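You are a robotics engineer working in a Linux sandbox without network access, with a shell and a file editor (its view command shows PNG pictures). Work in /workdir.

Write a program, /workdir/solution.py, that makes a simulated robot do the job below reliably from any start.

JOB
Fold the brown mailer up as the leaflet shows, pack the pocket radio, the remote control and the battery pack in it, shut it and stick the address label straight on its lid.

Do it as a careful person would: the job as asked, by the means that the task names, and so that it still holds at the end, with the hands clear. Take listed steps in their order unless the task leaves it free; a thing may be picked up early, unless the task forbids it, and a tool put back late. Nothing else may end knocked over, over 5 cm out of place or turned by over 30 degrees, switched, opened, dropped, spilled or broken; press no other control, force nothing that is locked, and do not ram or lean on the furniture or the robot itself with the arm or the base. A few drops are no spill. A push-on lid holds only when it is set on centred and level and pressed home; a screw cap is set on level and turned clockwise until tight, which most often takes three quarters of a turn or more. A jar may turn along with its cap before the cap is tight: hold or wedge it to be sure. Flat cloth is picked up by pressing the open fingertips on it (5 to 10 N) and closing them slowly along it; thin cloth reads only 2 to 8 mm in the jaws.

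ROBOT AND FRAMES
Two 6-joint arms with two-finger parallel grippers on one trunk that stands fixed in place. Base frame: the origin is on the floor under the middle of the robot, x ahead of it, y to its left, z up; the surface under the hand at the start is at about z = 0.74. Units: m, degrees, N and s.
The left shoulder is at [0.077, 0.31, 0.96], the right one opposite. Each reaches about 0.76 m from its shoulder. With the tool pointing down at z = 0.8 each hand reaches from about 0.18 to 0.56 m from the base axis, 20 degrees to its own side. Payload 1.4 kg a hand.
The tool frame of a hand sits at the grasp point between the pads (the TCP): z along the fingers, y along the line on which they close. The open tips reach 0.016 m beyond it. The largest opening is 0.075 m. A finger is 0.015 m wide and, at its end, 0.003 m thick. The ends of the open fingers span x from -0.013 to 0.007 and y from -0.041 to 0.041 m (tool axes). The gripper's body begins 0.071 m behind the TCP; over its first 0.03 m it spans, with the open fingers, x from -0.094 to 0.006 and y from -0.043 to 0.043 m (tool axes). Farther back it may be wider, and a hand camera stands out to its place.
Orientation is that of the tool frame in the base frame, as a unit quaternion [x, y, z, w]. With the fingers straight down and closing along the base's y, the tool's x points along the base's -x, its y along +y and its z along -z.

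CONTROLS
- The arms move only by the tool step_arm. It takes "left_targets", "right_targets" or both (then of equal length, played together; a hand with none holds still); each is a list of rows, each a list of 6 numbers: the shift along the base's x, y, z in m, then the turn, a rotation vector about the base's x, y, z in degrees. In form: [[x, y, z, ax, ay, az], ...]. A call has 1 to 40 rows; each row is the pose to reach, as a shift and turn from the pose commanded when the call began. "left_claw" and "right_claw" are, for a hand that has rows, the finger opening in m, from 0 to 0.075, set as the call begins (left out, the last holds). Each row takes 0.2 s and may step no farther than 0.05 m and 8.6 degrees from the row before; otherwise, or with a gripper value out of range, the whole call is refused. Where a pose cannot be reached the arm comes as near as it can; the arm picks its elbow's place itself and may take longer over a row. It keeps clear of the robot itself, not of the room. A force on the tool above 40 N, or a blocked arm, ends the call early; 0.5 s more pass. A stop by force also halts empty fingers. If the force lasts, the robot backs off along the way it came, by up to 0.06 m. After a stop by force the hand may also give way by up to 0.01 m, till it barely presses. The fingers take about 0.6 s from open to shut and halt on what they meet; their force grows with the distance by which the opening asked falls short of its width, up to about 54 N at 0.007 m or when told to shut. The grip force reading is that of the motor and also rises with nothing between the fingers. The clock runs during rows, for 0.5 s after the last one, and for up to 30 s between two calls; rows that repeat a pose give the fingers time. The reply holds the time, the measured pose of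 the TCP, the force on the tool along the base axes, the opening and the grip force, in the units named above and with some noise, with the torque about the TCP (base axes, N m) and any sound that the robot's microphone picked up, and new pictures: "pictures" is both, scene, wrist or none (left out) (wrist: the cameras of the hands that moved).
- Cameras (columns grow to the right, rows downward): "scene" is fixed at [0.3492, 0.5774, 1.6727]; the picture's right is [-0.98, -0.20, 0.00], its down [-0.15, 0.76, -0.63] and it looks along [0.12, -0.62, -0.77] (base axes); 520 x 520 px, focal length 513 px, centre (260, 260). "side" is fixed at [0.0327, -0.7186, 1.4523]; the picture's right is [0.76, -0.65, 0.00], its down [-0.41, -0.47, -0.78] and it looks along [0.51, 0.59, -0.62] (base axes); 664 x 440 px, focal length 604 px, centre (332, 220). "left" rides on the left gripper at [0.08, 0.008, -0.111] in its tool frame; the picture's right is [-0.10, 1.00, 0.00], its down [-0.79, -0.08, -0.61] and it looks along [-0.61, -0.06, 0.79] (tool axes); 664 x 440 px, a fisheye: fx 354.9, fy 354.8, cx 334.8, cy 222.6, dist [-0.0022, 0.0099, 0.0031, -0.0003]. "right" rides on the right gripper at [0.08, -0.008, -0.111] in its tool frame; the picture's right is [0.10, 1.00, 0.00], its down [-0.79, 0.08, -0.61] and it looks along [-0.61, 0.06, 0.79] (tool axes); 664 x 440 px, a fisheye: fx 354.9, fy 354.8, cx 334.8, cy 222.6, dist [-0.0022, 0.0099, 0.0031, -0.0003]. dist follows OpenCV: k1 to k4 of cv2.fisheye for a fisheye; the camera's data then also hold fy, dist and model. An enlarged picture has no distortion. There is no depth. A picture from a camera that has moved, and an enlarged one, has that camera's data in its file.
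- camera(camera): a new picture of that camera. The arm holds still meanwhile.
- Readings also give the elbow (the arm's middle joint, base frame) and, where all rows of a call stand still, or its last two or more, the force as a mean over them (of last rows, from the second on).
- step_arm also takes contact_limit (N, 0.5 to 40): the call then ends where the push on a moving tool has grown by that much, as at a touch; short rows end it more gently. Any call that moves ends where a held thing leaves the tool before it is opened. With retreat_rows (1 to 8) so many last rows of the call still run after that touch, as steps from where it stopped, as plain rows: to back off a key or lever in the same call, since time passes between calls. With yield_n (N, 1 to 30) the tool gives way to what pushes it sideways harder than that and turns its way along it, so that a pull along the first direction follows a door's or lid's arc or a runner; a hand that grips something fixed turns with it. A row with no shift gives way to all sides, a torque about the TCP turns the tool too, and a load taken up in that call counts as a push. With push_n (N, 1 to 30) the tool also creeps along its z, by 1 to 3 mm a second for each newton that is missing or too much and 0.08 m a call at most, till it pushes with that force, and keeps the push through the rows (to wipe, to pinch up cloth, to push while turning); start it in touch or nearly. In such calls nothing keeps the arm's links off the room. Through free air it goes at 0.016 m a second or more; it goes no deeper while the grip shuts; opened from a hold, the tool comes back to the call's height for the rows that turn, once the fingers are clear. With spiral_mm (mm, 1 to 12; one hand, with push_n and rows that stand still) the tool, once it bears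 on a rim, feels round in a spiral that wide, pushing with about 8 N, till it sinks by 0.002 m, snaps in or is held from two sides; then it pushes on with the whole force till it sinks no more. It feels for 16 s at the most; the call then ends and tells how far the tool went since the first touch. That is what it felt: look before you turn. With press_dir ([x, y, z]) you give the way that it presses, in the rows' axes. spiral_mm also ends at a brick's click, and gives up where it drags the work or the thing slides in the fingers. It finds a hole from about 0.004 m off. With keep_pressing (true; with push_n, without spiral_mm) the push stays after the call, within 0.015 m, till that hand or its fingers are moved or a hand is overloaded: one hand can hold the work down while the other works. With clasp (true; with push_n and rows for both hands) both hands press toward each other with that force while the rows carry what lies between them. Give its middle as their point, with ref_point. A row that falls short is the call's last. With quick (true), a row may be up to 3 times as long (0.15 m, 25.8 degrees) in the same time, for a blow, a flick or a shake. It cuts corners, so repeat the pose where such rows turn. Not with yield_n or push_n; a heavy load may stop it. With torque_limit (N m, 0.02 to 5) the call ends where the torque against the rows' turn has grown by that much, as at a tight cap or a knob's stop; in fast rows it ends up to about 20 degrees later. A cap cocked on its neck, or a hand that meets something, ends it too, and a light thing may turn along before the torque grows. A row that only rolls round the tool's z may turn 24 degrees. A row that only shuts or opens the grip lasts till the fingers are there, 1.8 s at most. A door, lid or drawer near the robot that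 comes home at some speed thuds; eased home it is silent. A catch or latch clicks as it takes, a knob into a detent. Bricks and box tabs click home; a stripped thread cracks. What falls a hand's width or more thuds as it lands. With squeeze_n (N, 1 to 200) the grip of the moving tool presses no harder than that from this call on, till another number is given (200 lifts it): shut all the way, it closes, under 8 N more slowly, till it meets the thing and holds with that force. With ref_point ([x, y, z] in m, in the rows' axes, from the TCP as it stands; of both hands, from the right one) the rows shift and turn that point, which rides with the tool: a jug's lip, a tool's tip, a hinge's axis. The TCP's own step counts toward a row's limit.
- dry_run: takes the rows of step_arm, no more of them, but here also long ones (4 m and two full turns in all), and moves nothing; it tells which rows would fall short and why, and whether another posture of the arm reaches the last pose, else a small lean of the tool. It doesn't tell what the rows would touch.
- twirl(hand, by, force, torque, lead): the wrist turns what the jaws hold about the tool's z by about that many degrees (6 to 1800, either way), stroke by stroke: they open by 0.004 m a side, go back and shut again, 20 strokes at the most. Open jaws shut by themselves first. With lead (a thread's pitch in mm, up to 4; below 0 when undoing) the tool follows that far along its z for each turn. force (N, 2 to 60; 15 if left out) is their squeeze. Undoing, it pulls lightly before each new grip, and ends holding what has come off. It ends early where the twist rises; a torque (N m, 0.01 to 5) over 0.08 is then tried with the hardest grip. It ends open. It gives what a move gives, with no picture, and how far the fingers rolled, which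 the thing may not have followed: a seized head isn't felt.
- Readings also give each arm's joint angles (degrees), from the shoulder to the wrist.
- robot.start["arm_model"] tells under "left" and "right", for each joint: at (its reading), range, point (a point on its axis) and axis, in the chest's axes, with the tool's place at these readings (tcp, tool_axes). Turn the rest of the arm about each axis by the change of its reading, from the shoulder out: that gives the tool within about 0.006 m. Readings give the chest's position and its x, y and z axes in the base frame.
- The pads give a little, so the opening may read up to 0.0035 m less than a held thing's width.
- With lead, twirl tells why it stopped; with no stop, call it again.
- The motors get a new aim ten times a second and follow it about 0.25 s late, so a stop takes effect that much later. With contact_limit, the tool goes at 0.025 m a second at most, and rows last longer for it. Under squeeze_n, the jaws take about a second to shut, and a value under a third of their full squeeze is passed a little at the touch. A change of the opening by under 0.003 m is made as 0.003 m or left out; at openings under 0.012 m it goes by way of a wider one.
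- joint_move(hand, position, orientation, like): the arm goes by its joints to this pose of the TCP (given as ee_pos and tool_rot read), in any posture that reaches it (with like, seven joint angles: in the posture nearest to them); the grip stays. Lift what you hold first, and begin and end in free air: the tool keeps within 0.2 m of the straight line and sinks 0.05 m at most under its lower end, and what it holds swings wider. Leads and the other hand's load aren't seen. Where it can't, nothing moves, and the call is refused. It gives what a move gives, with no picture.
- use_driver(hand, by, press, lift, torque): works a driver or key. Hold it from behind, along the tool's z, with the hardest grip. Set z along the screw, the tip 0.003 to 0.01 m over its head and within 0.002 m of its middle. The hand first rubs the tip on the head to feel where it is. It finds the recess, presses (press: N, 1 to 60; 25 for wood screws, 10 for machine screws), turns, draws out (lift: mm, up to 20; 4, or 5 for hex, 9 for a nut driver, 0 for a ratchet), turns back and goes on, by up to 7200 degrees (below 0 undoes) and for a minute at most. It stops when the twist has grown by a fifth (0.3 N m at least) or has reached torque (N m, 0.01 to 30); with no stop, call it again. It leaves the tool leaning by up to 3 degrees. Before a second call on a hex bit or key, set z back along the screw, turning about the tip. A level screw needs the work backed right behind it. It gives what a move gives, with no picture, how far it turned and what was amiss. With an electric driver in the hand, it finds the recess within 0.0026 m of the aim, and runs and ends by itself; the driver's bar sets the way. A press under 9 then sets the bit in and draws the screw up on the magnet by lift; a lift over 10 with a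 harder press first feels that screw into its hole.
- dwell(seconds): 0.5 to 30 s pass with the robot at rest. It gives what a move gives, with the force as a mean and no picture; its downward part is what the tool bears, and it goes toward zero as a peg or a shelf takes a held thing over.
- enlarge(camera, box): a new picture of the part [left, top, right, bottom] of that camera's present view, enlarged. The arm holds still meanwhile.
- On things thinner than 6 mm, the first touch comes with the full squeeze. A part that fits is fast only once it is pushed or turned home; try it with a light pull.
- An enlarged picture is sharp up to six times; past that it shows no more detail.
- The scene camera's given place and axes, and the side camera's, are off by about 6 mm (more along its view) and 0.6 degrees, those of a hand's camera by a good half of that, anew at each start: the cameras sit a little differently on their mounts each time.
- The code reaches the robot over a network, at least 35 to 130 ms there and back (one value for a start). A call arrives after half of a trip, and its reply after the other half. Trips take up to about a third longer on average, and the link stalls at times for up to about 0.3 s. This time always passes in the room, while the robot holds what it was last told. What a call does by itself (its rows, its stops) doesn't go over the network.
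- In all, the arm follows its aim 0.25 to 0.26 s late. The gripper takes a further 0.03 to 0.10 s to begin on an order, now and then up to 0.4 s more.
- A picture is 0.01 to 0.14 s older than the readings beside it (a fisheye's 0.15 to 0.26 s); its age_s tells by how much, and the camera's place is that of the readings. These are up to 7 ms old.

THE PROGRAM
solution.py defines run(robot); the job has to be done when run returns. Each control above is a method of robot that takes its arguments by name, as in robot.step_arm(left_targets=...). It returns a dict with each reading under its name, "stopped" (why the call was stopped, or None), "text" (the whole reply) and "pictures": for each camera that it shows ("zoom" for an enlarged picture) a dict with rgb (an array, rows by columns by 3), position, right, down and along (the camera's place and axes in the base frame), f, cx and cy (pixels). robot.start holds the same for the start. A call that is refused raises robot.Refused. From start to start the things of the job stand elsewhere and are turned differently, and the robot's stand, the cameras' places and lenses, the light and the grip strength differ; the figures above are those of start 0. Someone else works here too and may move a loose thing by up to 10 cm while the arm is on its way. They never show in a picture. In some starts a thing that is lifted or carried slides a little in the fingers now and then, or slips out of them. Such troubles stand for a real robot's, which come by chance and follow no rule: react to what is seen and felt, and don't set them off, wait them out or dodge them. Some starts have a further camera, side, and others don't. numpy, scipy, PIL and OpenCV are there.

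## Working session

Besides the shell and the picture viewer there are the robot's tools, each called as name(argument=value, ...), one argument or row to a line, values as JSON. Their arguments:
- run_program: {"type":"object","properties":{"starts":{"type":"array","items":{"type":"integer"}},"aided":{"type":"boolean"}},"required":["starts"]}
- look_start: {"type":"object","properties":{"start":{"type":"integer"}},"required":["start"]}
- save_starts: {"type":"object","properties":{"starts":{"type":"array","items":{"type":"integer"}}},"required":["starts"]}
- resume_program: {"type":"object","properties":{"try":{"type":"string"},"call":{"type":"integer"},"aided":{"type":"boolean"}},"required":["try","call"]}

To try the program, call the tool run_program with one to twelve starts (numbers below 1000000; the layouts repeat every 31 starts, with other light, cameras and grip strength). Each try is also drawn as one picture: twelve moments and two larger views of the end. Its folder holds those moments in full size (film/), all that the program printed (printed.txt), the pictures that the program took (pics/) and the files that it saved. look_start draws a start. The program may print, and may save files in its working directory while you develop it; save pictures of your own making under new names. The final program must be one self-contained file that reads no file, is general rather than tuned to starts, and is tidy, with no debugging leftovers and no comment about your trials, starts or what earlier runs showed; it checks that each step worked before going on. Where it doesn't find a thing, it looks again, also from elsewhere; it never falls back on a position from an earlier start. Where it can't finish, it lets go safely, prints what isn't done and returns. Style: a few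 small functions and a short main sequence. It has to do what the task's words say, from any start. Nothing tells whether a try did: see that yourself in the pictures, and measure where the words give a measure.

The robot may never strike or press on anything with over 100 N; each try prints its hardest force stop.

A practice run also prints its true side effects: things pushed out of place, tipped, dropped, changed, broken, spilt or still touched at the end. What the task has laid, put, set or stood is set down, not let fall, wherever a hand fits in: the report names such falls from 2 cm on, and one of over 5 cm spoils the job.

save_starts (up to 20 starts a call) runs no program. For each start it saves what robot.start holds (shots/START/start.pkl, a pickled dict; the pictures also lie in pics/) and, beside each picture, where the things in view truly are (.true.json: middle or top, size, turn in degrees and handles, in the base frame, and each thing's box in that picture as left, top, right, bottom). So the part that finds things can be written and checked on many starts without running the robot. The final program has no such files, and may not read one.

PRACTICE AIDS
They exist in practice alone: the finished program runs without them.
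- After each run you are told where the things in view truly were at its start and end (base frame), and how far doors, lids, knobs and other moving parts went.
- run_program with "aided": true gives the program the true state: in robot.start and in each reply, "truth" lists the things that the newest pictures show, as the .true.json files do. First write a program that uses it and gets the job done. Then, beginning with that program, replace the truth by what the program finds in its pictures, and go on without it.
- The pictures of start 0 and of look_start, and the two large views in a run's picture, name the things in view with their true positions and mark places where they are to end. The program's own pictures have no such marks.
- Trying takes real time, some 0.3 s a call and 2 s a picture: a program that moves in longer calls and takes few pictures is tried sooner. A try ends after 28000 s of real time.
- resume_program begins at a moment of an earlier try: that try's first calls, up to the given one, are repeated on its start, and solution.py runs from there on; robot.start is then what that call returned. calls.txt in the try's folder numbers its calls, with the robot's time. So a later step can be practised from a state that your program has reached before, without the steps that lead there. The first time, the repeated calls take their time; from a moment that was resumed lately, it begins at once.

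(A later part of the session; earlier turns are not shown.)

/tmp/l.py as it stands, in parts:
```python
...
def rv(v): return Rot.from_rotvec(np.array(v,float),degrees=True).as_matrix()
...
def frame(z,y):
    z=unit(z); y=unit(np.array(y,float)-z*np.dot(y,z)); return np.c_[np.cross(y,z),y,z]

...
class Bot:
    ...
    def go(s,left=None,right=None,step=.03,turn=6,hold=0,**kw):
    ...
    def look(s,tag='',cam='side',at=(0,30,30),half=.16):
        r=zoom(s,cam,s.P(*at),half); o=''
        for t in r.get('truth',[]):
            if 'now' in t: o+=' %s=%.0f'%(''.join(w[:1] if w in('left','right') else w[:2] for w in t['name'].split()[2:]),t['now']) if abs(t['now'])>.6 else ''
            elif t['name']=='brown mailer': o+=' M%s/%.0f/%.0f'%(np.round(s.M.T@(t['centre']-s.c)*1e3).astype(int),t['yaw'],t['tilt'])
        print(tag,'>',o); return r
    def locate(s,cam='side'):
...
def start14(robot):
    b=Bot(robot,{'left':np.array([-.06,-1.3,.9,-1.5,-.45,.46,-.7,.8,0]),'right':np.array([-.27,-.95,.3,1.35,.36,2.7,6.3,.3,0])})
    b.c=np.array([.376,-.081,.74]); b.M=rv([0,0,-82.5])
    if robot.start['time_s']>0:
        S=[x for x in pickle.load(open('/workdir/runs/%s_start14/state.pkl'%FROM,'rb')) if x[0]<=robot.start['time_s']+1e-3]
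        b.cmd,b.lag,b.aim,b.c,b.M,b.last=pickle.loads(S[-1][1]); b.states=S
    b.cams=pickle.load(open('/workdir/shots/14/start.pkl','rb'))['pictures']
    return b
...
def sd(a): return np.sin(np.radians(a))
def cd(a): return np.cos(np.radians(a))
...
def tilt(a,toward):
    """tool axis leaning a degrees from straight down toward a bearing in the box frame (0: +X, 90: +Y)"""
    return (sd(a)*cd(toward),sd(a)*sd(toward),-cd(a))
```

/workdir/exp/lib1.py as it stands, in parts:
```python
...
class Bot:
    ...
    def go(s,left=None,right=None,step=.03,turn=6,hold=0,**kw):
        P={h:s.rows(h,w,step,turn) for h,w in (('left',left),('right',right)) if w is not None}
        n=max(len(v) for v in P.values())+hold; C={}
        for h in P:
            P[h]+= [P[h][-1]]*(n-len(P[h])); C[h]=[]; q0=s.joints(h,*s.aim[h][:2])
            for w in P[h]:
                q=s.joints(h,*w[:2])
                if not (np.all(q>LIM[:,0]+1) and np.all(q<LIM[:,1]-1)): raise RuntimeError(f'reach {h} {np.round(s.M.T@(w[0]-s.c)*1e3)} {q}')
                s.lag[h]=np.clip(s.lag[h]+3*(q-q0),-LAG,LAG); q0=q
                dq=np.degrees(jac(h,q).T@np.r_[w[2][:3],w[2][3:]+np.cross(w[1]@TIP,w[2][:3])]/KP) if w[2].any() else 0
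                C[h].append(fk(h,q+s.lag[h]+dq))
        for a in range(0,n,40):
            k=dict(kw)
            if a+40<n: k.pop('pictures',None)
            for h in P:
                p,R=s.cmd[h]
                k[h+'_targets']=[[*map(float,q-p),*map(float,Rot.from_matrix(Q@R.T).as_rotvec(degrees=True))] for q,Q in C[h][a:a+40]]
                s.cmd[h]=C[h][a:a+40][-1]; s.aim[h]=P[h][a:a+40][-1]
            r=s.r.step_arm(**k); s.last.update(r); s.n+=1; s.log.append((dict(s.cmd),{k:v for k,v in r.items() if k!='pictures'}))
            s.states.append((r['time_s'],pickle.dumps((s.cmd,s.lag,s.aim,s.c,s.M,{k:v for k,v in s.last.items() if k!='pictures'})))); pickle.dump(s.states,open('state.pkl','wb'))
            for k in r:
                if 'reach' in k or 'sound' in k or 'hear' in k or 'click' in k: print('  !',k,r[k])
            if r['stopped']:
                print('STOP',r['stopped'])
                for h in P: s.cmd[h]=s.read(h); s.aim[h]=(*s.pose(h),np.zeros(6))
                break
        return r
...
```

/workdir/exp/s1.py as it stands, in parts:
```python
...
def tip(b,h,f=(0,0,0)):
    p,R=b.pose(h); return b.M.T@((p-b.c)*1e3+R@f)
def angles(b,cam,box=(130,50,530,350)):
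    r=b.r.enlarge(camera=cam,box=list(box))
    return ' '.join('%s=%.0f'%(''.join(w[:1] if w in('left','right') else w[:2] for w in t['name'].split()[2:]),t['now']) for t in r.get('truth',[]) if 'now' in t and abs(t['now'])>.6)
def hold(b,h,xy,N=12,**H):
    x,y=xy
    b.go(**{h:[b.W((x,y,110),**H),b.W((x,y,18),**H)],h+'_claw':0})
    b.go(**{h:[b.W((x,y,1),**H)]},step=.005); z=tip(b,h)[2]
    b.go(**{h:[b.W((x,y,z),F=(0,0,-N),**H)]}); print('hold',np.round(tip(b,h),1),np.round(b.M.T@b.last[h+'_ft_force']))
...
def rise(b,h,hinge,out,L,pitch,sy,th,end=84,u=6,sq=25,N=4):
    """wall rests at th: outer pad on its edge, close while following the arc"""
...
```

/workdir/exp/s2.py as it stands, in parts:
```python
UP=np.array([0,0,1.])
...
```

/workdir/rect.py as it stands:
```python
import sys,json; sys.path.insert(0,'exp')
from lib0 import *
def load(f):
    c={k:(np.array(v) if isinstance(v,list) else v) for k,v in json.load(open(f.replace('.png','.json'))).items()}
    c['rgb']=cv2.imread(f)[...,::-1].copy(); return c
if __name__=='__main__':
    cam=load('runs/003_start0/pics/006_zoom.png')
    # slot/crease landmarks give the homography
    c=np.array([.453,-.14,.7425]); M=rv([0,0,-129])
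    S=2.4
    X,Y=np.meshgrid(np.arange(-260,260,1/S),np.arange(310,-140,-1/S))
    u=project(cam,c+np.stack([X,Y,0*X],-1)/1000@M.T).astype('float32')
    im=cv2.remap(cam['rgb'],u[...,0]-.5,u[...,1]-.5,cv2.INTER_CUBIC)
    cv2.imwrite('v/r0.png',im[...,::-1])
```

resume_program(
  try="runs/026_start14",
  call=18,
  aided=true,
)

```text
start 14: the program ran to its end; ended at 66 s after 24 calls; force stops 0; side effects: none; picture: runs/031_start14/film.png
truly, at the start (base frame, m): brown mailer middle [0.376, -0.081, 0.741], turned -82.0 degrees; pocket radio middle [0.334, 0.216, 0.748], turned -82.0 degrees; brown mailer inside top [0.38, -0.08, 0.743], turned -82.0 degrees; remote control middle [0.462, 0.275, 0.748], turned -116.0 degrees; battery pack middle [0.545, 0.192, 0.748], turned -96.0 degrees; address label middle [0.449, -0.428, 0.815], turned -71.0 degrees; brown mailer front wall middle [0.289, -0.093, 0.741], turned to 0.0 degrees (shut 90.0, open 0.0); brown mailer right front ear middle [0.306, -0.21, 0.741], turned to -0.0 degrees (shut 90.0, open 0.0); brown mailer right outer wall middle [0.393, -0.212, 0.741], turned to -0.0 degrees (shut 90.0, open 0.0); brown mailer left front ear middle [0.274, 0.025, 0.741], turned to -0.0 degrees (shut 90.0, open 0.0); brown mailer right wall top middle [0.398, -0.249, 0.741], turned to 0.0 degrees (shut 90.0, open 0.0); brown mailer back wall middle [0.463, -0.069, 0.741], turned to -0.0 degrees (shut 90.0, open 0.0); brown mailer left outer wall middle [0.358, 0.05, 0.741], turned to -0.0 degrees (shut 90.0, open 0.0); brown mailer right back ear middle [0.477, -0.187, 0.741], turned to 0.0 degrees (shut 90.0, open 0.0); brown mailer right inner wall middle [0.403, -0.286, 0.741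], turned to 0.0 degrees (shut 90.0, open 0.0); brown mailer left wall top middle [0.353, 0.087, 0.741], turned to 0.0 degrees (shut 90.0, open 0.0)
truly, at the end (base frame, m): brown mailer middle [0.372, -0.085, 0.741], turned -83.0 degrees; pocket radio middle [0.334, 0.216, 0.748], turned -82.0 degrees; brown mailer inside top [0.376, -0.084, 0.743], turned -83.0 degrees; remote control middle [0.462, 0.275, 0.748], turned -116.0 degrees; battery pack middle [0.545, 0.192, 0.748], turned -96.0 degrees; address label middle [0.449, -0.428, 0.815], turned -71.0 degrees; brown mailer left outer wall middle [0.355, 0.047, 0.742], turned to 0.1 degrees (shut 90.0, open 0.0); brown mailer back wall middle [0.46, -0.073, 0.741], turned to 0.0 degrees (shut 90.0, open 0.0); brown mailer left back ear middle [0.443, 0.044, 0.742], turned to 0.1 degrees (shut 90.0, open 0.0); brown mailer front wall middle [0.287, -0.096, 0.752], turned to 18.5 degrees (shut 90.0, open 0.0); brown mailer right front ear middle [0.303, -0.214, 0.752], turned to 0.0 degrees (shut 90.0, open 0.0); brown mailer left wall top middle [0.351, 0.084, 0.742], turned to -0.0 degrees (shut 90.0, open 0.0); brown mailer right outer wall middle [0.389, -0.216, 0.742], turned to 0.0 degrees (shut 90.0, open 0.0); brown mailer left front ear middle [0.273, 0.022, 0.752], turned to -0.0 degrees (shut 90.0, open 0.0); brown mailer right wall top middle [0.394, -0.253, 0.742], turned to -0.0 degrees (shut 90.0, open 0.0); brown mailer left inner wall middle [0.346, 0.12, 0.742], turned to -0.0 degrees (shut 90.0, open 0.0)
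truly, parts that move: brown mailer front wall turns from 90 (shut) to 0 (open) degrees: 0 at the start, 0 to 18.5 on the way, 18.5 at the end; brown mailer right front ear turns from 90 (shut) to 0 (open) degrees: -0 at the start, -0 to -0 on the way, 0 at the end; brown mailer right outer wall turns from 90 (shut) to 0 (open) degrees: -0 at the start, -0 to 0.1 on the way, 0 at the end; brown mailer left front ear turns from 90 (shut) to 0 (open) degrees: -0 at the start, -0 to -0 on the way, -0 at the end; brown mailer right wall top turns from 90 (shut) to 0 (open) degrees: 0 at the start, 0 to 0 on the way, -0 at the end; brown mailer back wall turns from 90 (shut) to 0 (open) degrees: -0 at the start, -0.1 to -0 on the way, 0 at the end; brown mailer left outer wall turns from 90 (shut) to 0 (open) degrees: -0 at the start, -0 to 0.1 on the way, 0.1 at the end; brown mailer right back ear turns from 90 (shut) to 0 (open) degrees: 0 at the start, 0 to 0 on the way, 0 at the end
[ 0.3702 -0.0834  0.74  ]
hold [-45.3  31.9   3.6] [-2.  0. 17.]
rise 0.0 [ 50. -82.  44.] frwa=18
open [ 43. -38.  64.] frwa=18
116 [50.  3. 53.] [-45.  30.   3.] [-2. -1.  0.] frwa=18
170 [56.  1.  7.] [-46.  31.   3.] [-3. -0.  9.] frwa=18
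back [ 46. -73.  49.] frwa=18
rest frwa=18
[ 0.3724 -0.0848  0.74  ] [ 0.1278 -0.9918]
```

```bash
cd /workdir && cat top.py && python3 - <<'E'
import json,glob
for n in range(31):
    T={}
    for f in glob.glob(f'shots/{n}/pics/*.true.json'):
        J=json.load(open(f)); J=J if isinstance(J,list) else J.get('things',J)
        for t in J: T[t['name']]=t
    g=lambda k:(T[k].get('centre') or T[k].get('middle')) if k in T else None
    m=T.get('brown mailer'); s=lambda k:'%.2f,%5.2f'%tuple(g(k)[:2]) if k in T else '   -      '
    print(n,s('brown mailer'),m and m['yaw'],'|',s('pocket radio'),s('remote control'),s('battery pack'),'|',s('address label'),T['address label']['yaw'] if 'address label' in T else '', len(glob.glob(f'shots/{n}/pics/*.png')))
E
```

```text
from rect import *
import sys
out=[]
for s in map(int,sys.argv[1:]):
    st=pickle.load(open(f'shots/{s}/start.pkl','rb'))
    S=280
    Y,X=np.meshgrid(np.arange(.65,-.7,-1/S),np.arange(.98,.05,-1/S))
    ims=[]
    for c in ('scene','side'):
        cam=st['pictures'][c]; u=project(cam,np.stack([X,Y,0*X+.741],-1)).astype('float32')
        ims.append(cv2.remap(cam['rgb'],u[...,0],u[...,1],cv2.INTER_LINEAR).astype(float))
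    im=np.where((ims[0].sum(-1)>ims[1].sum(-1))[...,None],ims[0],ims[1]).astype('uint8').copy()
    for x in (.2,.4,.6,.8): cv2.line(im,(0,int((.98-x)*S)),(999,int((.98-x)*S)),(0,200,0),1)
    cv2.line(im,(int(.65*S),0),(int(.65*S),999),(0,200,0),1); cv2.putText(im,str(s),(3,15),0,.6,(255,0,0),2)
    out.append(im)
cv2.imwrite('v/a.png',np.vstack([np.hstack(out[i:i+4]) for i in range(0,len(out),4)])[...,::-1])
0 0.45,-0.14 -129.0 | 0.41, 0.21 0.49, 0.25 0.59, 0.23 | 0.53,-0.47 -98.0 4
1 0.33, 0.02 -88.0 | 0.29, 0.33 0.41, 0.36 0.47, 0.34 | 0.39,-0.35 -75.0 4
2 0.41,-0.12 -87.0 | 0.41, 0.19 0.50, 0.21 0.59, 0.15 | 0.50,-0.50 -99.0 4
3 0.39,-0.01 -63.0 | 0.34, 0.30 0.45, 0.32 0.55, 0.30 | 0.49,-0.31 -94.0 4
4 0.31,-0.18 -99.0 | 0.28, 0.18 0.38, 0.21 0.45, 0.14 | 0.40,-0.51 -84.0 4
5 0.43,-0.06 -76.0 | 0.39, 0.29 0.48, 0.27 0.56, 0.25 | 0.52,-0.35 -117.0 4
6 0.43,-0.14 -69.0 | 0.39, 0.15 0.48, 0.20 0.55, 0.16 | 0.48,-0.52 -94.0 4
7 0.38,-0.11 -119.0 | 0.34, 0.23 0.43, 0.24 0.54, 0.21 | 0.44,-0.45 -83.0 4
8 0.41, 0.01 -97.0 | 0.31, 0.32 0.42, 0.36 0.48, 0.34 | 0.46,-0.33 -75.0 4
9 0.42,-0.15 -131.0 | 0.35, 0.18 0.42, 0.21 0.54, 0.14 | 0.47,-0.51 -72.0 4
10 0.42,-0.07 -112.0 | 0.37, 0.25 0.51, 0.33 0.56, 0.21 | 0.52,-0.37 -107.0 4
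11 0.47,-0.06 -100.0 | 0.40, 0.33 0.49, 0.34 0.57, 0.27 | 0.53,-0.38 -61.0 4
12 0.34,-0.14 -74.0 | 0.26, 0.16 0.41, 0.18 0.47, 0.14 | 0.44,-0.49 -90.0 4
13 0.46,-0.08 -93.0 | 0.38, 0.27 0.48, 0.28 0.56, 0.24 | 0.55,-0.41 -102.0 4
14 0.38,-0.08 -82.0 | 0.33, 0.22 0.46, 0.28 0.55, 0.19 | 0.45,-0.43 -71.0 4
15 0.37,-0.13 -109.0 | 0.33, 0.20 0.43, 0.25 0.53, 0.23 | 0.48,-0.48 -86.0 4
16 0.38,-0.04 -68.0 | 0.28, 0.33 0.40, 0.32 0.49, 0.34 | 0.41,-0.37 -66.0 4
17 0.46,-0.06 -73.0 | 0.42, 0.28 0.55, 0.28 0.62, 0.29 | 0.55,-0.45 -58.0 4
18 0.36,-0.12 -125.0 | 0.30, 0.16 0.40, 0.20 0.49, 0.15 | 0.41,-0.52 -94.0 4
19 0.33, 0.06 -61.0 | 0.28, 0.39 0.37, 0.43 0.49, 0.34 | 0.39,-0.31 -82.0 4
20 0.48, 0.02 -96.0 | 0.45, 0.33 0.54, 0.38 0.60, 0.26 | 0.59,-0.30 -103.0 4
21 0.37,-0.12 -71.0 | 0.35, 0.22 0.43, 0.28 0.52, 0.18 | 0.43,-0.44 -69.0 4
22 0.31,-0.04 -83.0 | 0.28, 0.29 0.39, 0.28 0.49, 0.23 | 0.44,-0.40 -57.0 4
23 0.30,-0.11 -71.0 | 0.29, 0.22 0.41, 0.27 0.48, 0.21 | 0.43,-0.47 -94.0 4
24 0.32,-0.01 -109.0 | 0.27, 0.31 0.36, 0.38 0.45, 0.29 | 0.38,-0.37 -63.0 4
25 0.40, 0.04 -98.0 | 0.42, 0.33 0.50, 0.33 0.59, 0.34 | 0.51,-0.32 -126.0 4
26 0.39, 0.01 -97.0 | 0.26, 0.35 0.35, 0.39 0.50, 0.36 | 0.42,-0.28 -114.0 4
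27 0.31, 0.04 -102.0 | 0.30, 0.34 0.38, 0.39 0.45, 0.34 | 0.39,-0.33 -84.0 4
28 0.31,-0.17 -108.0 | 0.30, 0.19 0.38, 0.18 0.45, 0.17 | 0.46,-0.49 -64.0 4
29 0.38,-0.04 -105.0 | 0.33, 0.25 0.42, 0.30 0.50, 0.26 | 0.43,-0.38 -72.0 4
30 0.42,-0.15 -92.0 | 0.35, 0.18 0.43, 0.19 0.52, 0.11 | 0.43,-0.47 -90.0 4
```

```bash
cd /workdir && python3 top.py 4 23 28 27 19 12 0 9 20 11 18 6
```

```text
(no output)
```

View /workdir/v/a.png

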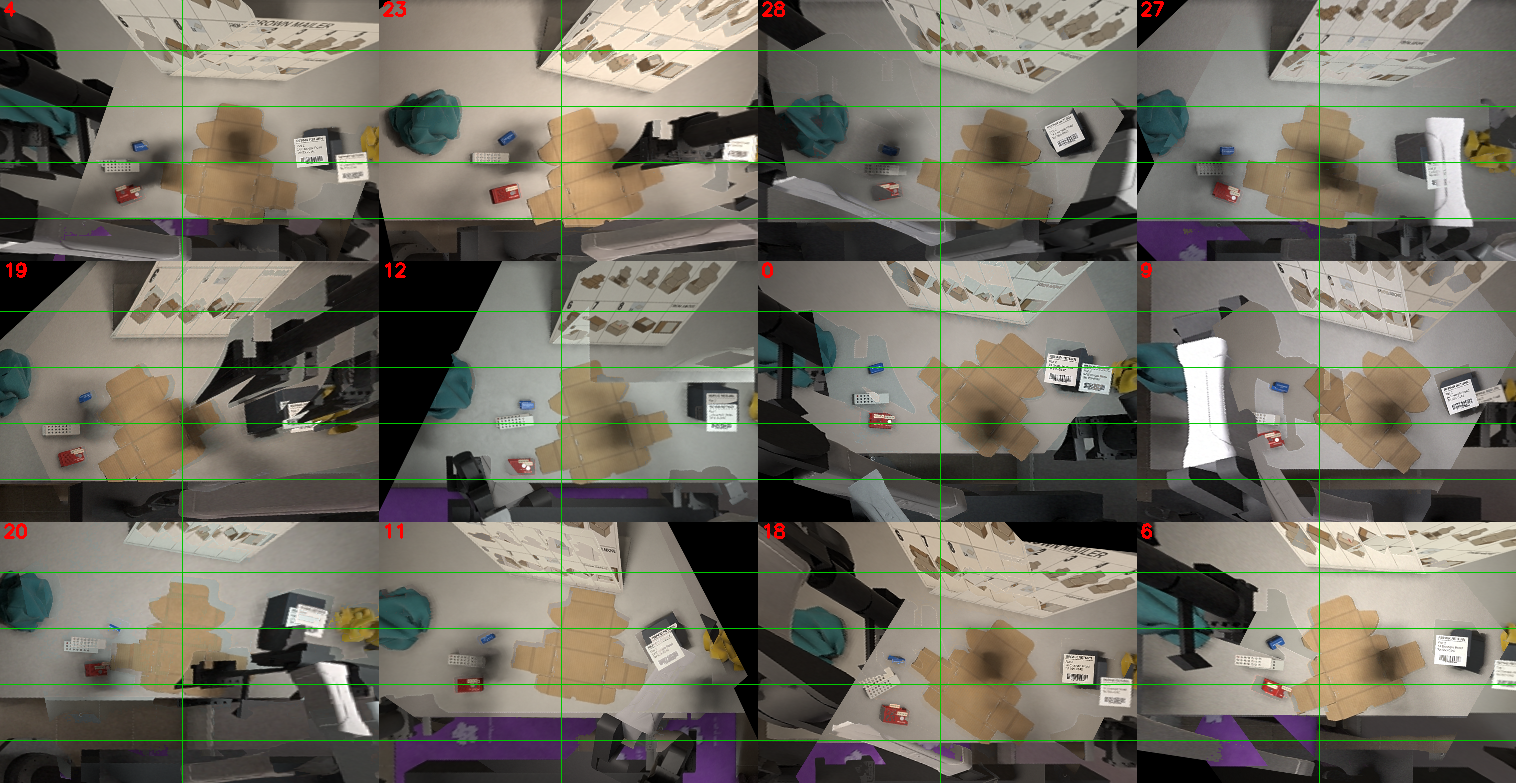

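```bash
cd /workdir
cat > exp/e7.py <<'E'
FROM='026'
def trial(b,h,hinge,out,L,pitch,sy,th,u,dy=0,dz=0,sq=25,N=3):
    W=b.W; out=np.array([*out,0.]); ax=np.cross(out,UP); c=np.array([*hinge,1.3+dz])+out*dy
    d=lambda t:out*cd(t)+UP*sd(t); n=lambda t:out*sd(t)-UP*cd(t)
    R=rv(-ax*u)@frame((0,0,-1),out*sy)@rv([0,pitch,0]); H=dict(z=R[:,2],y=R[:,1])
    ov=(L*sd(th)+1.3-3-6*abs(sd(pitch)))/cd(u); w=lambda t:max(3,ov/np.tan(np.radians(t+u))+3)
    P=lambda t,g,w_:W(c+L*d(t)-d(90-u)*ov-n(90-u)*(w_/2-g),F=(0,0,-N*(t>th)),**H)
    w0=min(75,w(th)+18); p,Q,F=P(th,9,w0); bk=b.M@d(90-u)
    b.go(**{h:[(p+bk*.025+[0,0,.03],Q,F),(p+bk*.02,Q,F)],h+'_claw':w0/1e3}); b.go(**{h:[(p,Q,F)]},step=.007)
    r=b.go(**{h:[P(th,0,w(th))],h+'_claw':0},squeeze_n=sq,hold=3); o=[round(w(th)),round(r[h+'_opening']*1e3),tip(b,h)[2].round()]
    r=b.go(**{h:[P(t,0,w(t)) for t in np.arange(th+4,th+21,4)]},step=.006); o+=[round(r[h+'_opening']*1e3),angles(b,h)]
    b.go(**{h:[P(th+4,6,w0)],h+'_claw':w0/1e3},hold=1); b.go(**{h:[(p+bk*.025+[0,0,.03],Q,F)]}); b.locate(); print((u,pitch,dy,dz,sq),*o,np.round(b.c[:2],3))
def run(robot):
    b=start14(robot); W=b.W; b.locate(); h='right'
    for a in ((-35,6,0,0,25),(-35,14,0,0,25),(-10,6,0,0,25),(-10,14,0,0,25),(-10,14,4,0,25),(-10,14,-4,0,25),(-10,14,0,4,25),(-10,14,0,0,8),(-10,18,0,4,8),(-25,18,0,0,25)):
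        trial(b,h,(50,-54),(0,-1),67.5,a[0],1,18,*a[1:])
E
./mk e7
```

```text
dry ok 92 calls
```

resume_program(
  try="runs/026_start14",
  call=18,
  aided=true,
)

```text
start 14: the program ran to its end; ended at 147 s after 92 calls; force stops 3, the hardest at 40 N; side effects: none; picture: runs/032_start14/film.png
truly, at the start (base frame, m): brown mailer middle [0.376, -0.081, 0.741], turned -82.0 degrees; pocket radio middle [0.334, 0.216, 0.748], turned -82.0 degrees; brown mailer inside top [0.38, -0.08, 0.743], turned -82.0 degrees; remote control middle [0.462, 0.275, 0.748], turned -116.0 degrees; battery pack middle [0.545, 0.192, 0.748], turned -96.0 degrees; address label middle [0.449, -0.428, 0.815], turned -71.0 degrees; brown mailer front wall middle [0.289, -0.093, 0.741], turned to 0.0 degrees (shut 90.0, open 0.0); brown mailer right front ear middle [0.306, -0.21, 0.741], turned to -0.0 degrees (shut 90.0, open 0.0); brown mailer right outer wall middle [0.393, -0.212, 0.741], turned to -0.0 degrees (shut 90.0, open 0.0); brown mailer left front ear middle [0.274, 0.025, 0.741], turned to -0.0 degrees (shut 90.0, open 0.0); brown mailer right wall top middle [0.398, -0.249, 0.741], turned to 0.0 degrees (shut 90.0, open 0.0); brown mailer back wall middle [0.463, -0.069, 0.741], turned to -0.0 degrees (shut 90.0, open 0.0); brown mailer left outer wall middle [0.358, 0.05, 0.741], turned to -0.0 degrees (shut 90.0, open 0.0); brown mailer right back ear middle [0.477, -0.187, 0.741], turned to 0.0 degrees (shut 90.0, open 0.0); brown mailer right inner wall middle [0.403, -0.286, 0.741], turned to 0.0 degrees (shut 90.0, open 0.0); brown mailer left wall top middle [0.353, 0.087, 0.741], turned to 0.0 degrees (shut 90.0, open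 0.0)
truly, at the end (base frame, m): brown mailer middle [0.501, -0.052, 0.742], turned -81.0 degrees; pocket radio middle [0.334, 0.216, 0.748], turned -82.0 degrees; brown mailer inside top [0.505, -0.051, 0.743], turned -81.0 degrees; remote control middle [0.462, 0.275, 0.748], turned -116.0 degrees; battery pack middle [0.545, 0.192, 0.748], turned -96.0 degrees; address label middle [0.449, -0.428, 0.815], turned -71.0 degrees; brown mailer right front ear middle [0.434, -0.182, 0.75], turned to 0.0 degrees (shut 90.0, open 0.0); brown mailer front wall middle [0.415, -0.065, 0.75], turned to 14.9 degrees (shut 90.0, open 0.0); brown mailer right outer wall middle [0.521, -0.183, 0.742], turned to 0.1 degrees (shut 90.0, open 0.0); brown mailer right wall top middle [0.526, -0.22, 0.742], turned to -0.1 degrees (shut 90.0, open 0.0); brown mailer left front ear middle [0.399, 0.053, 0.75], turned to -0.0 degrees (shut 90.0, open 0.0); brown mailer right inner wall middle [0.532, -0.256, 0.742], turned to -0.1 degrees (shut 90.0, open 0.0); brown mailer right back ear middle [0.604, -0.156, 0.742], turned to 0.5 degrees (shut 90.0, open 0.0); brown mailer back wall middle [0.588, -0.039, 0.742], turned to -0.3 degrees (shut 90.0, open 0.0); brown mailer left outer wall middle [0.481, 0.079, 0.742], turned to 0.0 degrees (shut 90.0, open 0.0); brown mailer left wall top middle [0.476, 0.116, 0.742], turned to 0.0 degrees (shut 90.0, open 0.0)
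truly, parts that move: brown mailer front wall turns from 90 (shut) to 0 (open) degrees: 0 at the start, 0 to 49.8 on the way, 14.9 at the end; brown mailer right front ear turns from 90 (shut) to 0 (open) degrees: -0 at the start, -0 to -0 on the way, 0 at the end; brown mailer right outer wall turns from 90 (shut) to 0 (open) degrees: -0 at the start, -0 to 0.5 on the way, 0.1 at the end; brown mailer left front ear turns from 90 (shut) to 0 (open) degrees: -0 at the start, -0 to -0 on the way, -0 at the end; brown mailer right wall top turns from 90 (shut) to 0 (open) degrees: 0 at the start, -0.2 to 0 on the way, -0.1 at the end; brown mailer back wall turns from 90 (shut) to 0 (open) degrees: -0 at the start, -1 to 0.1 on the way, -0.3 at the end; brown mailer left outer wall turns from 90 (shut) to 0 (open) degrees: -0 at the start, -0 to 0.2 on the way, 0 at the end; brown mailer right back ear turns from 90 (shut) to 0 (open) degrees: 0 at the start, 0 to 0.5 on the way, 0.5 at the end
(6, -35, 0, 0, 25) 38 29 16.0 5 frwa=15 [ 0.387 -0.074]
STOP stopped in row 1 (right hand): the force on the tool passed its limit at 40 N (the readings are from after the stop); the commanded pose is now the measured one
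(14, -35, 0, 0, 25) 29 43 11.0 43 frwa=14 [ 0.387 -0.074]
(6, -10, 0, 0, 25) 44 34 13.0 19 frwa=34 [ 0.401 -0.071]
(14, -10, 0, 0, 25) 33 22 15.0 13 frwa=35 [ 0.424 -0.067]
(14, -10, 4, 0, 25) 33 21 15.0 12 frwa=37 [ 0.445 -0.064]
(14, -10, -4, 0, 25) 33 26 13.0 13 frwa=39 [ 0.464 -0.059]
(14, -10, 0, 4, 25) 33 22 17.0 12 frwa=41 [ 0.476 -0.055]
STOP stopped in row 2 (right hand): the force on the tool passed its limit at 40 N (the readings are from after the stop); the commanded pose is now the measured one
(14, -10, 0, 0, 8) 33 33 10.0 22 frwa=32 [ 0.478 -0.057]
(18, -10, 0, 4, 8) 29 27 13.0 16 frwa=30 [ 0.481 -0.058]
STOP stopped in row 2 (right hand): the force on the tool passed its limit at 40 N (the readings are from after the stop); the commanded pose is now the measured one
(18, -25, 0, 0, 25) 27 15 25.0 8 frwa=50 [ 0.501 -0.052]
```

```bash
cd /workdir
cat > exp/s2.py <<'E'
UP=np.array([0,0,1.])
class Wall:
    def __init__(s,b,h,hinge,out,L,pitch,sy,K=.41):
        s.b,s.h,s.L,s.pitch,s.sy,s.K=b,h,L,pitch,sy,K; s.out=np.array([*out,0.]); s.ax=np.cross(s.out,UP); s.c=np.array([*hinge,1.3]); s.o='left' if h=='right' else 'right'
    def d(s,t): return s.out*cd(t)+UP*sd(t)
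    def n(s,t): return s.out*sd(t)-UP*cd(t)
    def M(s,t): return s.K*np.radians(.42*t+9.3)
    def H(s,rho,pitch=None): R=rv(s.ax*rho)@frame((0,0,-1),s.out*s.sy)@rv([0,s.pitch if pitch is None else pitch,0]); return dict(z=R[:,2],y=R[:,1])
    def rise(s,th,u=15,end=75):
        b,h,L,c,d,n=s.b,s.h,s.L,s.c,s.d,s.n; W=b.W
        ov=(L*sd(th)+1.3-6-6*abs(sd(s.pitch)))/cd(u); w=lambda t:max(3,ov/np.tan(np.radians(t+u))+3)
        P=lambda t,g,w_:W(c+L*d(t)-d(90-u)*ov-n(90-u)*(w_/2-g),F=(0,0,-3*(t>th)),**s.H(-u))
        w0=min(75,w(th)+18); p,Q,F=P(th,9,w0); bk=b.M@d(90-u)
        b.go(**{h:[(p+bk*.025+[0,0,.03],Q,F),(p+bk*.02,Q,F)],h+'_claw':w0/1e3}); b.go(**{h:[(p,Q,F)]},step=.005)
        r=b.go(**{h:[P(th,0,w(th))],h+'_claw':0},squeeze_n=25,hold=3)
        r=b.go(**{h:[P(t,0,w(t)) for t in np.arange(th+4,50,4)]},step=.006); print('rise',r[h+'_opening'],np.round(tip(b,h)),angles(b,h))
        r=b.go(**{h:[P(t,0,w(t)) for t in np.arange(52,end+1,4)],h+'_claw':0},squeeze_n=200,step=.006,hold=2); print('  ',r[h+'_opening'],np.round(tip(b,h)),angles(b,h))
        s.r=min(L-8,(tip(b,h)[2]-1.3)/sd(end))
    def push(s,t0,top=170,rr=52,pitch=None,w=34,k0=1):
        b,h,L,c,d,n,o=s.b,s.h,s.L,s.c,s.d,s.n,s.o; W=b.W; f=(0,s.sy*w/2,0)
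        push=lambda t:-n(t)*s.M(t)/(rr/1e3)
        O=lambda t,rho,k=1:W(c+rr*d(t)+n(t)*(1.3+max(0,(L-rr)*sd(90+rho-t))),f=f,F=push(t)*k,**s.H(rho,pitch))
        p,Q,F=b.aim[o]; A=lambda t,k=1:(p,Q,F+np.r_[b.M@(-push(t)*k*[1,1,0]*.6),0,0,0])
        r=b.go(**{h:[O(t0,0)],o:[A(t0)],h+'_claw':w/1e3},hold=1); print('open',np.round(tip(b,h,f)),angles(b,h))
        for T in (np.arange(t0+5,121,6),np.arange(122,top+1,6)):
            r=b.go(**{h:[O(t,0) for t in T],o:[A(t) for t in T]},hold=1); print(T[-1],np.round(tip(b,h,f)),np.round(tip(b,o)),np.round(r[h+'_ft_force']),angles(b,h))
        T=np.linspace(top,76,16); k=lambda t:max(0,(t-88)/(top-88))
        r=b.go(**{h:[O(t,0,k(t)) for t in T],o:[A(t,k(t)) for t in T]})
        b.go(**{h:[W(c+rr*d(76)+UP*50,f=f,**s.H(0,pitch))]}); print('rest',angles(b,h))
def unhold(b,h,dz=.06):
    p,Q,F=b.aim[h]; b.go(**{h:[(p,Q,F*0),(p+[0,0,dz],Q,F*0)]})
E
cat > exp/e6.py <<'E'
FROM='026'
def run(robot):
    b=start14(robot); W=b.W; b.locate(); h='right'; print(b.c)
    w=Wall(b,h,(65,-54),(0,-1),67.5,-20,1); w.rise(17); b.locate(); print(b.c)
    hold(b,'left',(-55,32),18,z=tilt(42,0),y=(0,1,0))
    w.push(80,pitch=-35); unhold(b,'left'); b.locate(); print(b.c,b.M[:2,0])
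E
./mk e6
```

```text
dry ok 26 calls
```

resume_program(
  try="runs/026_start14",
  call=18,
  aided=true,
)

```text
start 14: the program ran to its end; ended at 71 s after 26 calls; force stops 0; side effects: none; picture: runs/033_start14/film.png
truly, at the start (base frame, m): brown mailer middle [0.376, -0.081, 0.741], turned -82.0 degrees; pocket radio middle [0.334, 0.216, 0.748], turned -82.0 degrees; brown mailer inside top [0.38, -0.08, 0.743], turned -82.0 degrees; remote control middle [0.462, 0.275, 0.748], turned -116.0 degrees; battery pack middle [0.545, 0.192, 0.748], turned -96.0 degrees; address label middle [0.449, -0.428, 0.815], turned -71.0 degrees; brown mailer front wall middle [0.289, -0.093, 0.741], turned to 0.0 degrees (shut 90.0, open 0.0); brown mailer right front ear middle [0.306, -0.21, 0.741], turned to -0.0 degrees (shut 90.0, open 0.0); brown mailer right outer wall middle [0.393, -0.212, 0.741], turned to -0.0 degrees (shut 90.0, open 0.0); brown mailer left front ear middle [0.274, 0.025, 0.741], turned to -0.0 degrees (shut 90.0, open 0.0); brown mailer right wall top middle [0.398, -0.249, 0.741], turned to 0.0 degrees (shut 90.0, open 0.0); brown mailer back wall middle [0.463, -0.069, 0.741], turned to -0.0 degrees (shut 90.0, open 0.0); brown mailer left outer wall middle [0.358, 0.05, 0.741], turned to -0.0 degrees (shut 90.0, open 0.0); brown mailer right back ear middle [0.477, -0.187, 0.741], turned to 0.0 degrees (shut 90.0, open 0.0); brown mailer right inner wall middle [0.403, -0.286, 0.741], turned to 0.0 degrees (shut 90.0, open 0.0); brown mailer left wall top middle [0.353, 0.087, 0.741], turned to 0.0 degrees (shut 90.0, open 0.0)
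truly, at the end (base frame, m): brown mailer middle [0.382, -0.076, 0.741], turned -80.0 degrees; pocket radio middle [0.334, 0.216, 0.748], turned -82.0 degrees; brown mailer inside top [0.386, -0.075, 0.743], turned -80.0 degrees; remote control middle [0.462, 0.275, 0.748], turned -116.0 degrees; battery pack middle [0.545, 0.192, 0.748], turned -96.0 degrees; address label middle [0.449, -0.428, 0.815], turned -71.0 degrees; brown mailer right front ear middle [0.333, -0.202, 0.772], turned to -28.1 degrees (shut 90.0, open 0.0); brown mailer front wall middle [0.324, -0.086, 0.775], turned to 81.3 degrees (shut 90.0, open 0.0); brown mailer left outer wall middle [0.36, 0.055, 0.742], turned to 0.0 degrees (shut 90.0, open 0.0); brown mailer left back ear middle [0.448, 0.056, 0.742], turned to 0.0 degrees (shut 90.0, open 0.0); brown mailer back wall middle [0.469, -0.061, 0.742], turned to 0.0 degrees (shut 90.0, open 0.0); brown mailer left front ear middle [0.294, 0.027, 0.772], turned to -28.1 degrees (shut 90.0, open 0.0); brown mailer left wall top middle [0.354, 0.092, 0.742], turned to -0.0 degrees (shut 90.0, open 0.0); brown mailer right outer wall middle [0.404, -0.206, 0.742], turned to 0.1 degrees (shut 90.0, open 0.0); brown mailer right wall top middle [0.411, -0.243, 0.742], turned to -0.1 degrees (shut 90.0, open 0.0); brown mailer left inner wall middle [0.348, 0.128, 0.742], turned to -0.0 degrees (shut 90.0, open 0.0)
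truly, parts that move: brown mailer front wall turns from 90 (shut) to 0 (open) degrees: 0 at the start, 0 to 150.3 on the way, 81.3 at the end; brown mailer right front ear turns from 90 (shut) to 0 (open) degrees: -0 at the start, -37.4 to -0 on the way, -28.1 at the end; brown mailer right outer wall turns from 90 (shut) to 0 (open) degrees: -0 at the start, -0 to 0.5 on the way, 0.1 at the end; brown mailer left front ear turns from 90 (shut) to 0 (open) degrees: -0 at the start, -37.4 to -0 on the way, -28.1 at the end; brown mailer right wall top turns from 90 (shut) to 0 (open) degrees: 0 at the start, -0.1 to 0 on the way, -0.1 at the end; brown mailer back wall turns from 90 (shut) to 0 (open) degrees: -0 at the start, -0.1 to 1.2 on the way, 0 at the end; brown mailer left outer wall turns from 90 (shut) to 0 (open) degrees: -0 at the start, -0 to -0 on the way, 0 at the end; brown mailer right back ear turns from 90 (shut) to 0 (open) degrees: 0 at the start, 0 to 0.1 on the way, 0.1 at the end
[ 0.3702 -0.0834  0.74  ]
rise 0.009 [ 63. -84.  43.] frwa=44 bawa=1
   0.0022 [ 61. -64.  56.] frwa=71
[ 0.3782 -0.0744  0.74  ]
hold [-57.5  28.9   3.7] [-2. -1. 18.]
open [ 69. -57.  57.] frwa=86
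115 [ 70. -23.  52.] [-56.  27.   3.] [-6. -0.  2.] frwa=118
170 [68. -4. 30.] [-56.  28.   3.] [-4. -5. 21.] rfrea=-37 lfrea=-37 frwa=150
rest rfrea=-28 frwa=81 lfrea=-28
[ 0.3824 -0.076   0.74  ] [ 0.1673 -0.9859]
```

```bash
cd /workdir
tail -3 runs/033_start14/calls.txt
cat >> exp/s2.py <<'E'
def grab_front(b,h,X=45,th=81,to=88,r=32,pitch=-35,N=6):
    s=-1 if h=='left' else 1; w=Wall(b,h,(s*X,-54),(0,-1),67.5,pitch,s); W=b.W
    P=lambda t,r,F=0:W(w.c+r*w.d(t),F=(0,0,-F),**w.H(t-90))
    b.go(**{h:[P(th,105),P(th,r)],h+'_claw':.035},step=.02); b.go(**{h:[P(th,r)],h+'_claw':0},squeeze_n=200,hold=3)
    r_=b.go(**{h:[P(to,r,N)]},hold=1); print('grab',r_[h+'_opening'],np.round(tip(b,h)),angles(b,h)); return w
def front_ear(b,h,th,e0,gaps,z=34,pitch=-35):
    s=-1 if h=='left' else 1; w=Wall(b,h,(s*95,-54),(0,-1),67.5,pitch,s); W=b.W; H=w.H(th-90); X=np.array([s,0,0.]); I=-w.n(th)
    def P(x,y,op,z=z): return W(w.c+w.d(th)*z+X*x+I*y,f=(0,-s*op/2,0),**H)
    arc=lambda e:(30*cd(e)+13*sd(e),30*sd(e)-9*cd(e))
    b.go(**{h:[P(*arc(e0-30),60,100),P(*arc(e0-30),60)],h+'_claw':.06})
    b.go(**{h:[P(*arc(e),60) for e in np.arange(e0-15,121,15)]+[P(-16,30,60)]},step=.012); print('ear',np.round(tip(b,h)),angles(b,h))
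    for g in gaps:
        r=b.go(**{h:[P(-16,g-2,g)],h+'_claw':g/1e3},hold=3,squeeze_n=25); print(' ',g,r[h+'_opening'],angles(b,h))
        b.go(**{h:[P(-16,30,60),P(16,34,60)],h+'_claw':.06},step=.012,hold=1); print('  rest',angles(b,h))
        if g!=gaps[-1]: b.go(**{h:[P(-16,30,60)]},step=.012)
    b.go(**{h:[P(16,34,60,100)]})
E
cat > exp/e8.py <<'E'
FROM='033'
def run(robot):
    b=start14(robot); W=b.W; b.locate()
    grab_front(b,'left',to=81)
    front_ear(b,'right',81,-28,(24,16,10)); b.locate(); b.look(cam='scene')
E
./mk e8
```

```text
42 70.8 s step_arm
43 70.8 s enlarge
44 70.9 s enlarge
dry ok 27 calls
```

resume_program(
  try="runs/033_start14",
  call=42,
  aided=true,
)

```text
start 14: the program ran to its end; ended at 95 s after 27 calls; force stops 0; side effects: ml box front is still touched; picture: runs/034_start14/film.png
truly, at the start (base frame, m): brown mailer middle [0.376, -0.081, 0.741], turned -82.0 degrees; pocket radio middle [0.334, 0.216, 0.748], turned -82.0 degrees; brown mailer inside top [0.38, -0.08, 0.743], turned -82.0 degrees; remote control middle [0.462, 0.275, 0.748], turned -116.0 degrees; battery pack middle [0.545, 0.192, 0.748], turned -96.0 degrees; address label middle [0.449, -0.428, 0.815], turned -71.0 degrees; brown mailer front wall middle [0.289, -0.093, 0.741], turned to 0.0 degrees (shut 90.0, open 0.0); brown mailer right front ear middle [0.306, -0.21, 0.741], turned to -0.0 degrees (shut 90.0, open 0.0); brown mailer right outer wall middle [0.393, -0.212, 0.741], turned to -0.0 degrees (shut 90.0, open 0.0); brown mailer left front ear middle [0.274, 0.025, 0.741], turned to -0.0 degrees (shut 90.0, open 0.0); brown mailer right wall top middle [0.398, -0.249, 0.741], turned to 0.0 degrees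 (shut 90.0, open 0.0); brown mailer back wall middle [0.463, -0.069, 0.741], turned to -0.0 degrees (shut 90.0, open 0.0); brown mailer left outer wall middle [0.358, 0.05, 0.741], turned to -0.0 degrees (shut 90.0, open 0.0); brown mailer right back ear middle [0.477, -0.187, 0.741], turned to 0.0 degrees (shut 90.0, open 0.0); brown mailer right inner wall middle [0.403, -0.286, 0.741], turned to 0.0 degrees (shut 90.0, open 0.0); brown mailer left wall top middle [0.353, 0.087, 0.741], turned to 0.0 degrees (shut 90.0, open 0.0)
truly, at the end (base frame, m): brown mailer middle [0.384, -0.074, 0.742], turned -79.0 degrees; pocket radio middle [0.334, 0.216, 0.748], turned -82.0 degrees; brown mailer inside top [0.388, -0.073, 0.743], turned -79.0 degrees; remote control middle [0.462, 0.275, 0.748], turned -116.0 degrees; battery pack middle [0.545, 0.192, 0.748], turned -96.0 degrees; address label middle [0.449, -0.428, 0.815], turned -71.0 degrees; brown mailer front wall middle [0.325, -0.085, 0.775], turned to 80.0 degrees (shut 90.0, open 0.0); brown mailer left front ear middle [0.293, 0.027, 0.772], turned to -28.1 degrees (shut 90.0, open 0.0); brown mailer right front ear middle [0.366, -0.181, 0.778], turned to 72.9 degrees (shut 90.0, open 0.0); brown mailer left outer wall middle [0.359, 0.056, 0.742], turned to 0.2 degrees (shut 90.0, open 0.0); brown mailer right outer wall middle [0.408, -0.204, 0.742], turned to 0.1 degrees (shut 90.0, open 0.0); brown mailer left wall top middle [0.353, 0.093, 0.742], turned to -0.0 degrees (shut 90.0, open 0.0); brown mailer right wall top middle [0.415, -0.241, 0.742], turned to -0.1 degrees (shut 90.0, open 0.0); brown mailer right inner wall middle [0.421, -0.277, 0.742], turned to -0.1 degrees (shut 90.0,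 open 0.0); brown mailer back wall middle [0.47, -0.058, 0.742], turned to -0.1 degrees (shut 90.0, open 0.0); brown mailer left back ear middle [0.447, 0.059, 0.742], turned to 0.1 degrees (shut 90.0, open 0.0)
truly, parts that move: brown mailer front wall turns from 90 (shut) to 0 (open) degrees: 0 at the start, 0 to 150.3 on the way, 80 at the end; brown mailer right front ear turns from 90 (shut) to 0 (open) degrees: -0 at the start, -37.4 to 132.6 on the way, 72.9 at the end; brown mailer right outer wall turns from 90 (shut) to 0 (open) degrees: -0 at the start, -0 to 0.5 on the way, 0.1 at the end; brown mailer left front ear turns from 90 (shut) to 0 (open) degrees: -0 at the start, -37.4 to -0 on the way, -28.1 at the end; brown mailer right wall top turns from 90 (shut) to 0 (open) degrees: 0 at the start, -0.1 to 0 on the way, -0.1 at the end; brown mailer back wall turns from 90 (shut) to 0 (open) degrees: -0 at the start, -0.1 to 1.2 on the way, -0.1 at the end; brown mailer left outer wall turns from 90 (shut) to 0 (open) degrees: -0 at the start, -0 to 0.2 on the way, 0.2 at the end; brown mailer right back ear turns from 90 (shut) to 0 (open) degrees: 0 at the start, 0 to 0.1 on the way, 0.1 at the end
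grab 0.0022 [-46. -59.  31.] frwa=80 lfrea=-28 rfrea=-28
ear [ 86. -61.  33.] rfrea=122 frwa=80 lfrea=-28
  24 0.033 rfrea=122 frwa=80 lfrea=-28
  rest rfrea=73 frwa=80 lfrea=-28
  16 0.0328 rfrea=130 frwa=80 lfrea=-28
  rest rfrea=76 frwa=80 lfrea=-28
  10 0.0322 rfrea=132 frwa=80 lfrea=-28
  rest rfrea=76 frwa=80 lfrea=-28
 >  M[0 0 2]/-79/0 frwa=80 lfrea=-28 rfrea=73
```

```bash
cd /workdir
tail -6 runs/034_start14/calls.txt
cat >> exp/s2.py <<'E'
def ear_push(b,h,sy,th,e0,e1,z=34,pitch=-35,rr=30):
    s=-1 if h=='left' else 1; w=Wall(b,h,(s*95,sy*54),(0,sy),67.5,pitch,-s*sy); W=b.W; H=w.H(th-90); X=np.array([s,0,0.]); I=-w.n(th)
    arc=lambda e:(rr*cd(e)+13*sd(e),rr*sd(e)-9*cd(e))
    P=lambda e,z=z,F=0:W(w.c+w.d(th)*z+X*arc(e)[0]+I*arc(e)[1],F=F*(I*cd(e)-X*sd(e)),**H)
    b.go(**{h:[P(e0-30,100),P(e0-30)],h+'_claw':0})
    b.go(**{h:[P(e,F=2) for e in np.linspace(e0-15,e1,12)]},step=.012,hold=1); print('ear',np.round(tip(b,h)),angles(b,h))
    b.go(**{h:[P(e) for e in np.linspace(e1,65,6)]+[P(60,100)]},step=.012); print('  rest',angles(b,h))
def side_wall(b,h,pitch=-20,Y=0,rr=43,lift=50,sq=8):
    s=-1 if h=='left' else 1; o='left' if h=='right' else 'right'; W=b.W
    def H(lean): R=rv([0,s*lean,0])@frame((0,0,-1),(-1,0,0))@rv([0,pitch,0]); return dict(z=R[:,2],y=R[:,1])
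    def P(x,z,lean,w=0,F=(0,0)): return W((s*x,Y,z),f=(0,s*w/2,0),F=(s*F[0],0,F[1]),**H(lean))
    d=lambda t:np.array([cd(t),sd(t)]); n=lambda t:np.array([sd(t),-cd(t)])
    pt=lambda a,be:np.array([98.3,1.3])+68*d(a)+6.8*d(a+be/2)+rr*d(a+be)+n(a+be)*2
    p,Q,F=b.aim[o]; b.go(**{o:[(p+[0,0,lift/1e3],Q,F*0)],h:[P(275,110,20),P(265,40,40)],h+'_claw':0})
    b.go(**{h:[P(245,14,40),P(218,14,40)]},step=.015); print('under',np.round(tip(b,h)),angles(b,h))
    b.go(**{o:[(p,Q,F*0),(p,Q,F)],h:[P(*pt(10,0),40),P(*pt(20,4),40)]},step=.01); print('hook',np.round(tip(b,h)),angles(b,h))
    b.go(**{h:[P(*pt(a,be),40-a/6,F=-1.5*n(a+be)) for a,be in ((30,8),(40,12),(50,17),(60,22),(70,28),(80,35),(88,45))]},step=.015); print('up',np.round(tip(b,h)),angles(b,h))
    b.go(**{h:[P(*pt(88,45),25,70,F=-1.5*n(133))],h+'_claw':.07},step=.012,hold=1)
    b.go(**{h:[P(*pt(90,be),25,70,F=-2*n(80+be)) for be in (55,65,75,85,95,105)]},step=.012); print('over',np.round(tip(b,h,(0,s*35,0))),angles(b,h))
    for B in ((110,120,130),(140,150,160),(170,180,180)):
        way=[]
        for be in B:
            x,z=pt(90,be); lean=min(25,.35*(180-be)); way.append(P(x,z,lean,(99.6-x)/cd(lean),F=(0,-3)))
        r=b.go(**{h:way,h+'_claw':0},squeeze_n=sq,step=.006,hold=2); print(B[-1],r[h+'_opening'],np.round(tip(b,h)),angles(b,h))
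    r=b.go(**{h:way[-1:],h+'_claw':0},squeeze_n=40,hold=4); print('sq',r[h+'_opening'],np.round(tip(b,h)),angles(b,h))
    b.go(**{h:[P(95,pt(90,180)[1],0)],h+'_claw':.04},hold=2); b.go(**{h:[P(95,110,0)]}); print('rest',angles(b,h))
E
sed -i "s/if 'reach' in k or 'sound' in k/if 'reach' in k or 'micro' in k or 'sound' in k/" exp/lib1.py
cat > exp/e9.py <<'E'
FROM='034'
def run(robot):
    b=start14(robot); W=b.W; b.locate()
    ear_push(b,'right',-1,81,73,152)
    side_wall(b,'right'); b.look(cam='scene'); b.look(cam='side')
E
./mk e9
```

```text
64 93.1 s step_arm
65 93.1 s enlarge
66 94.3 s step_arm
67 94.4 s enlarge
68 94.4 s enlarge
69 94.5 s enlarge
dry ok 30 calls
```

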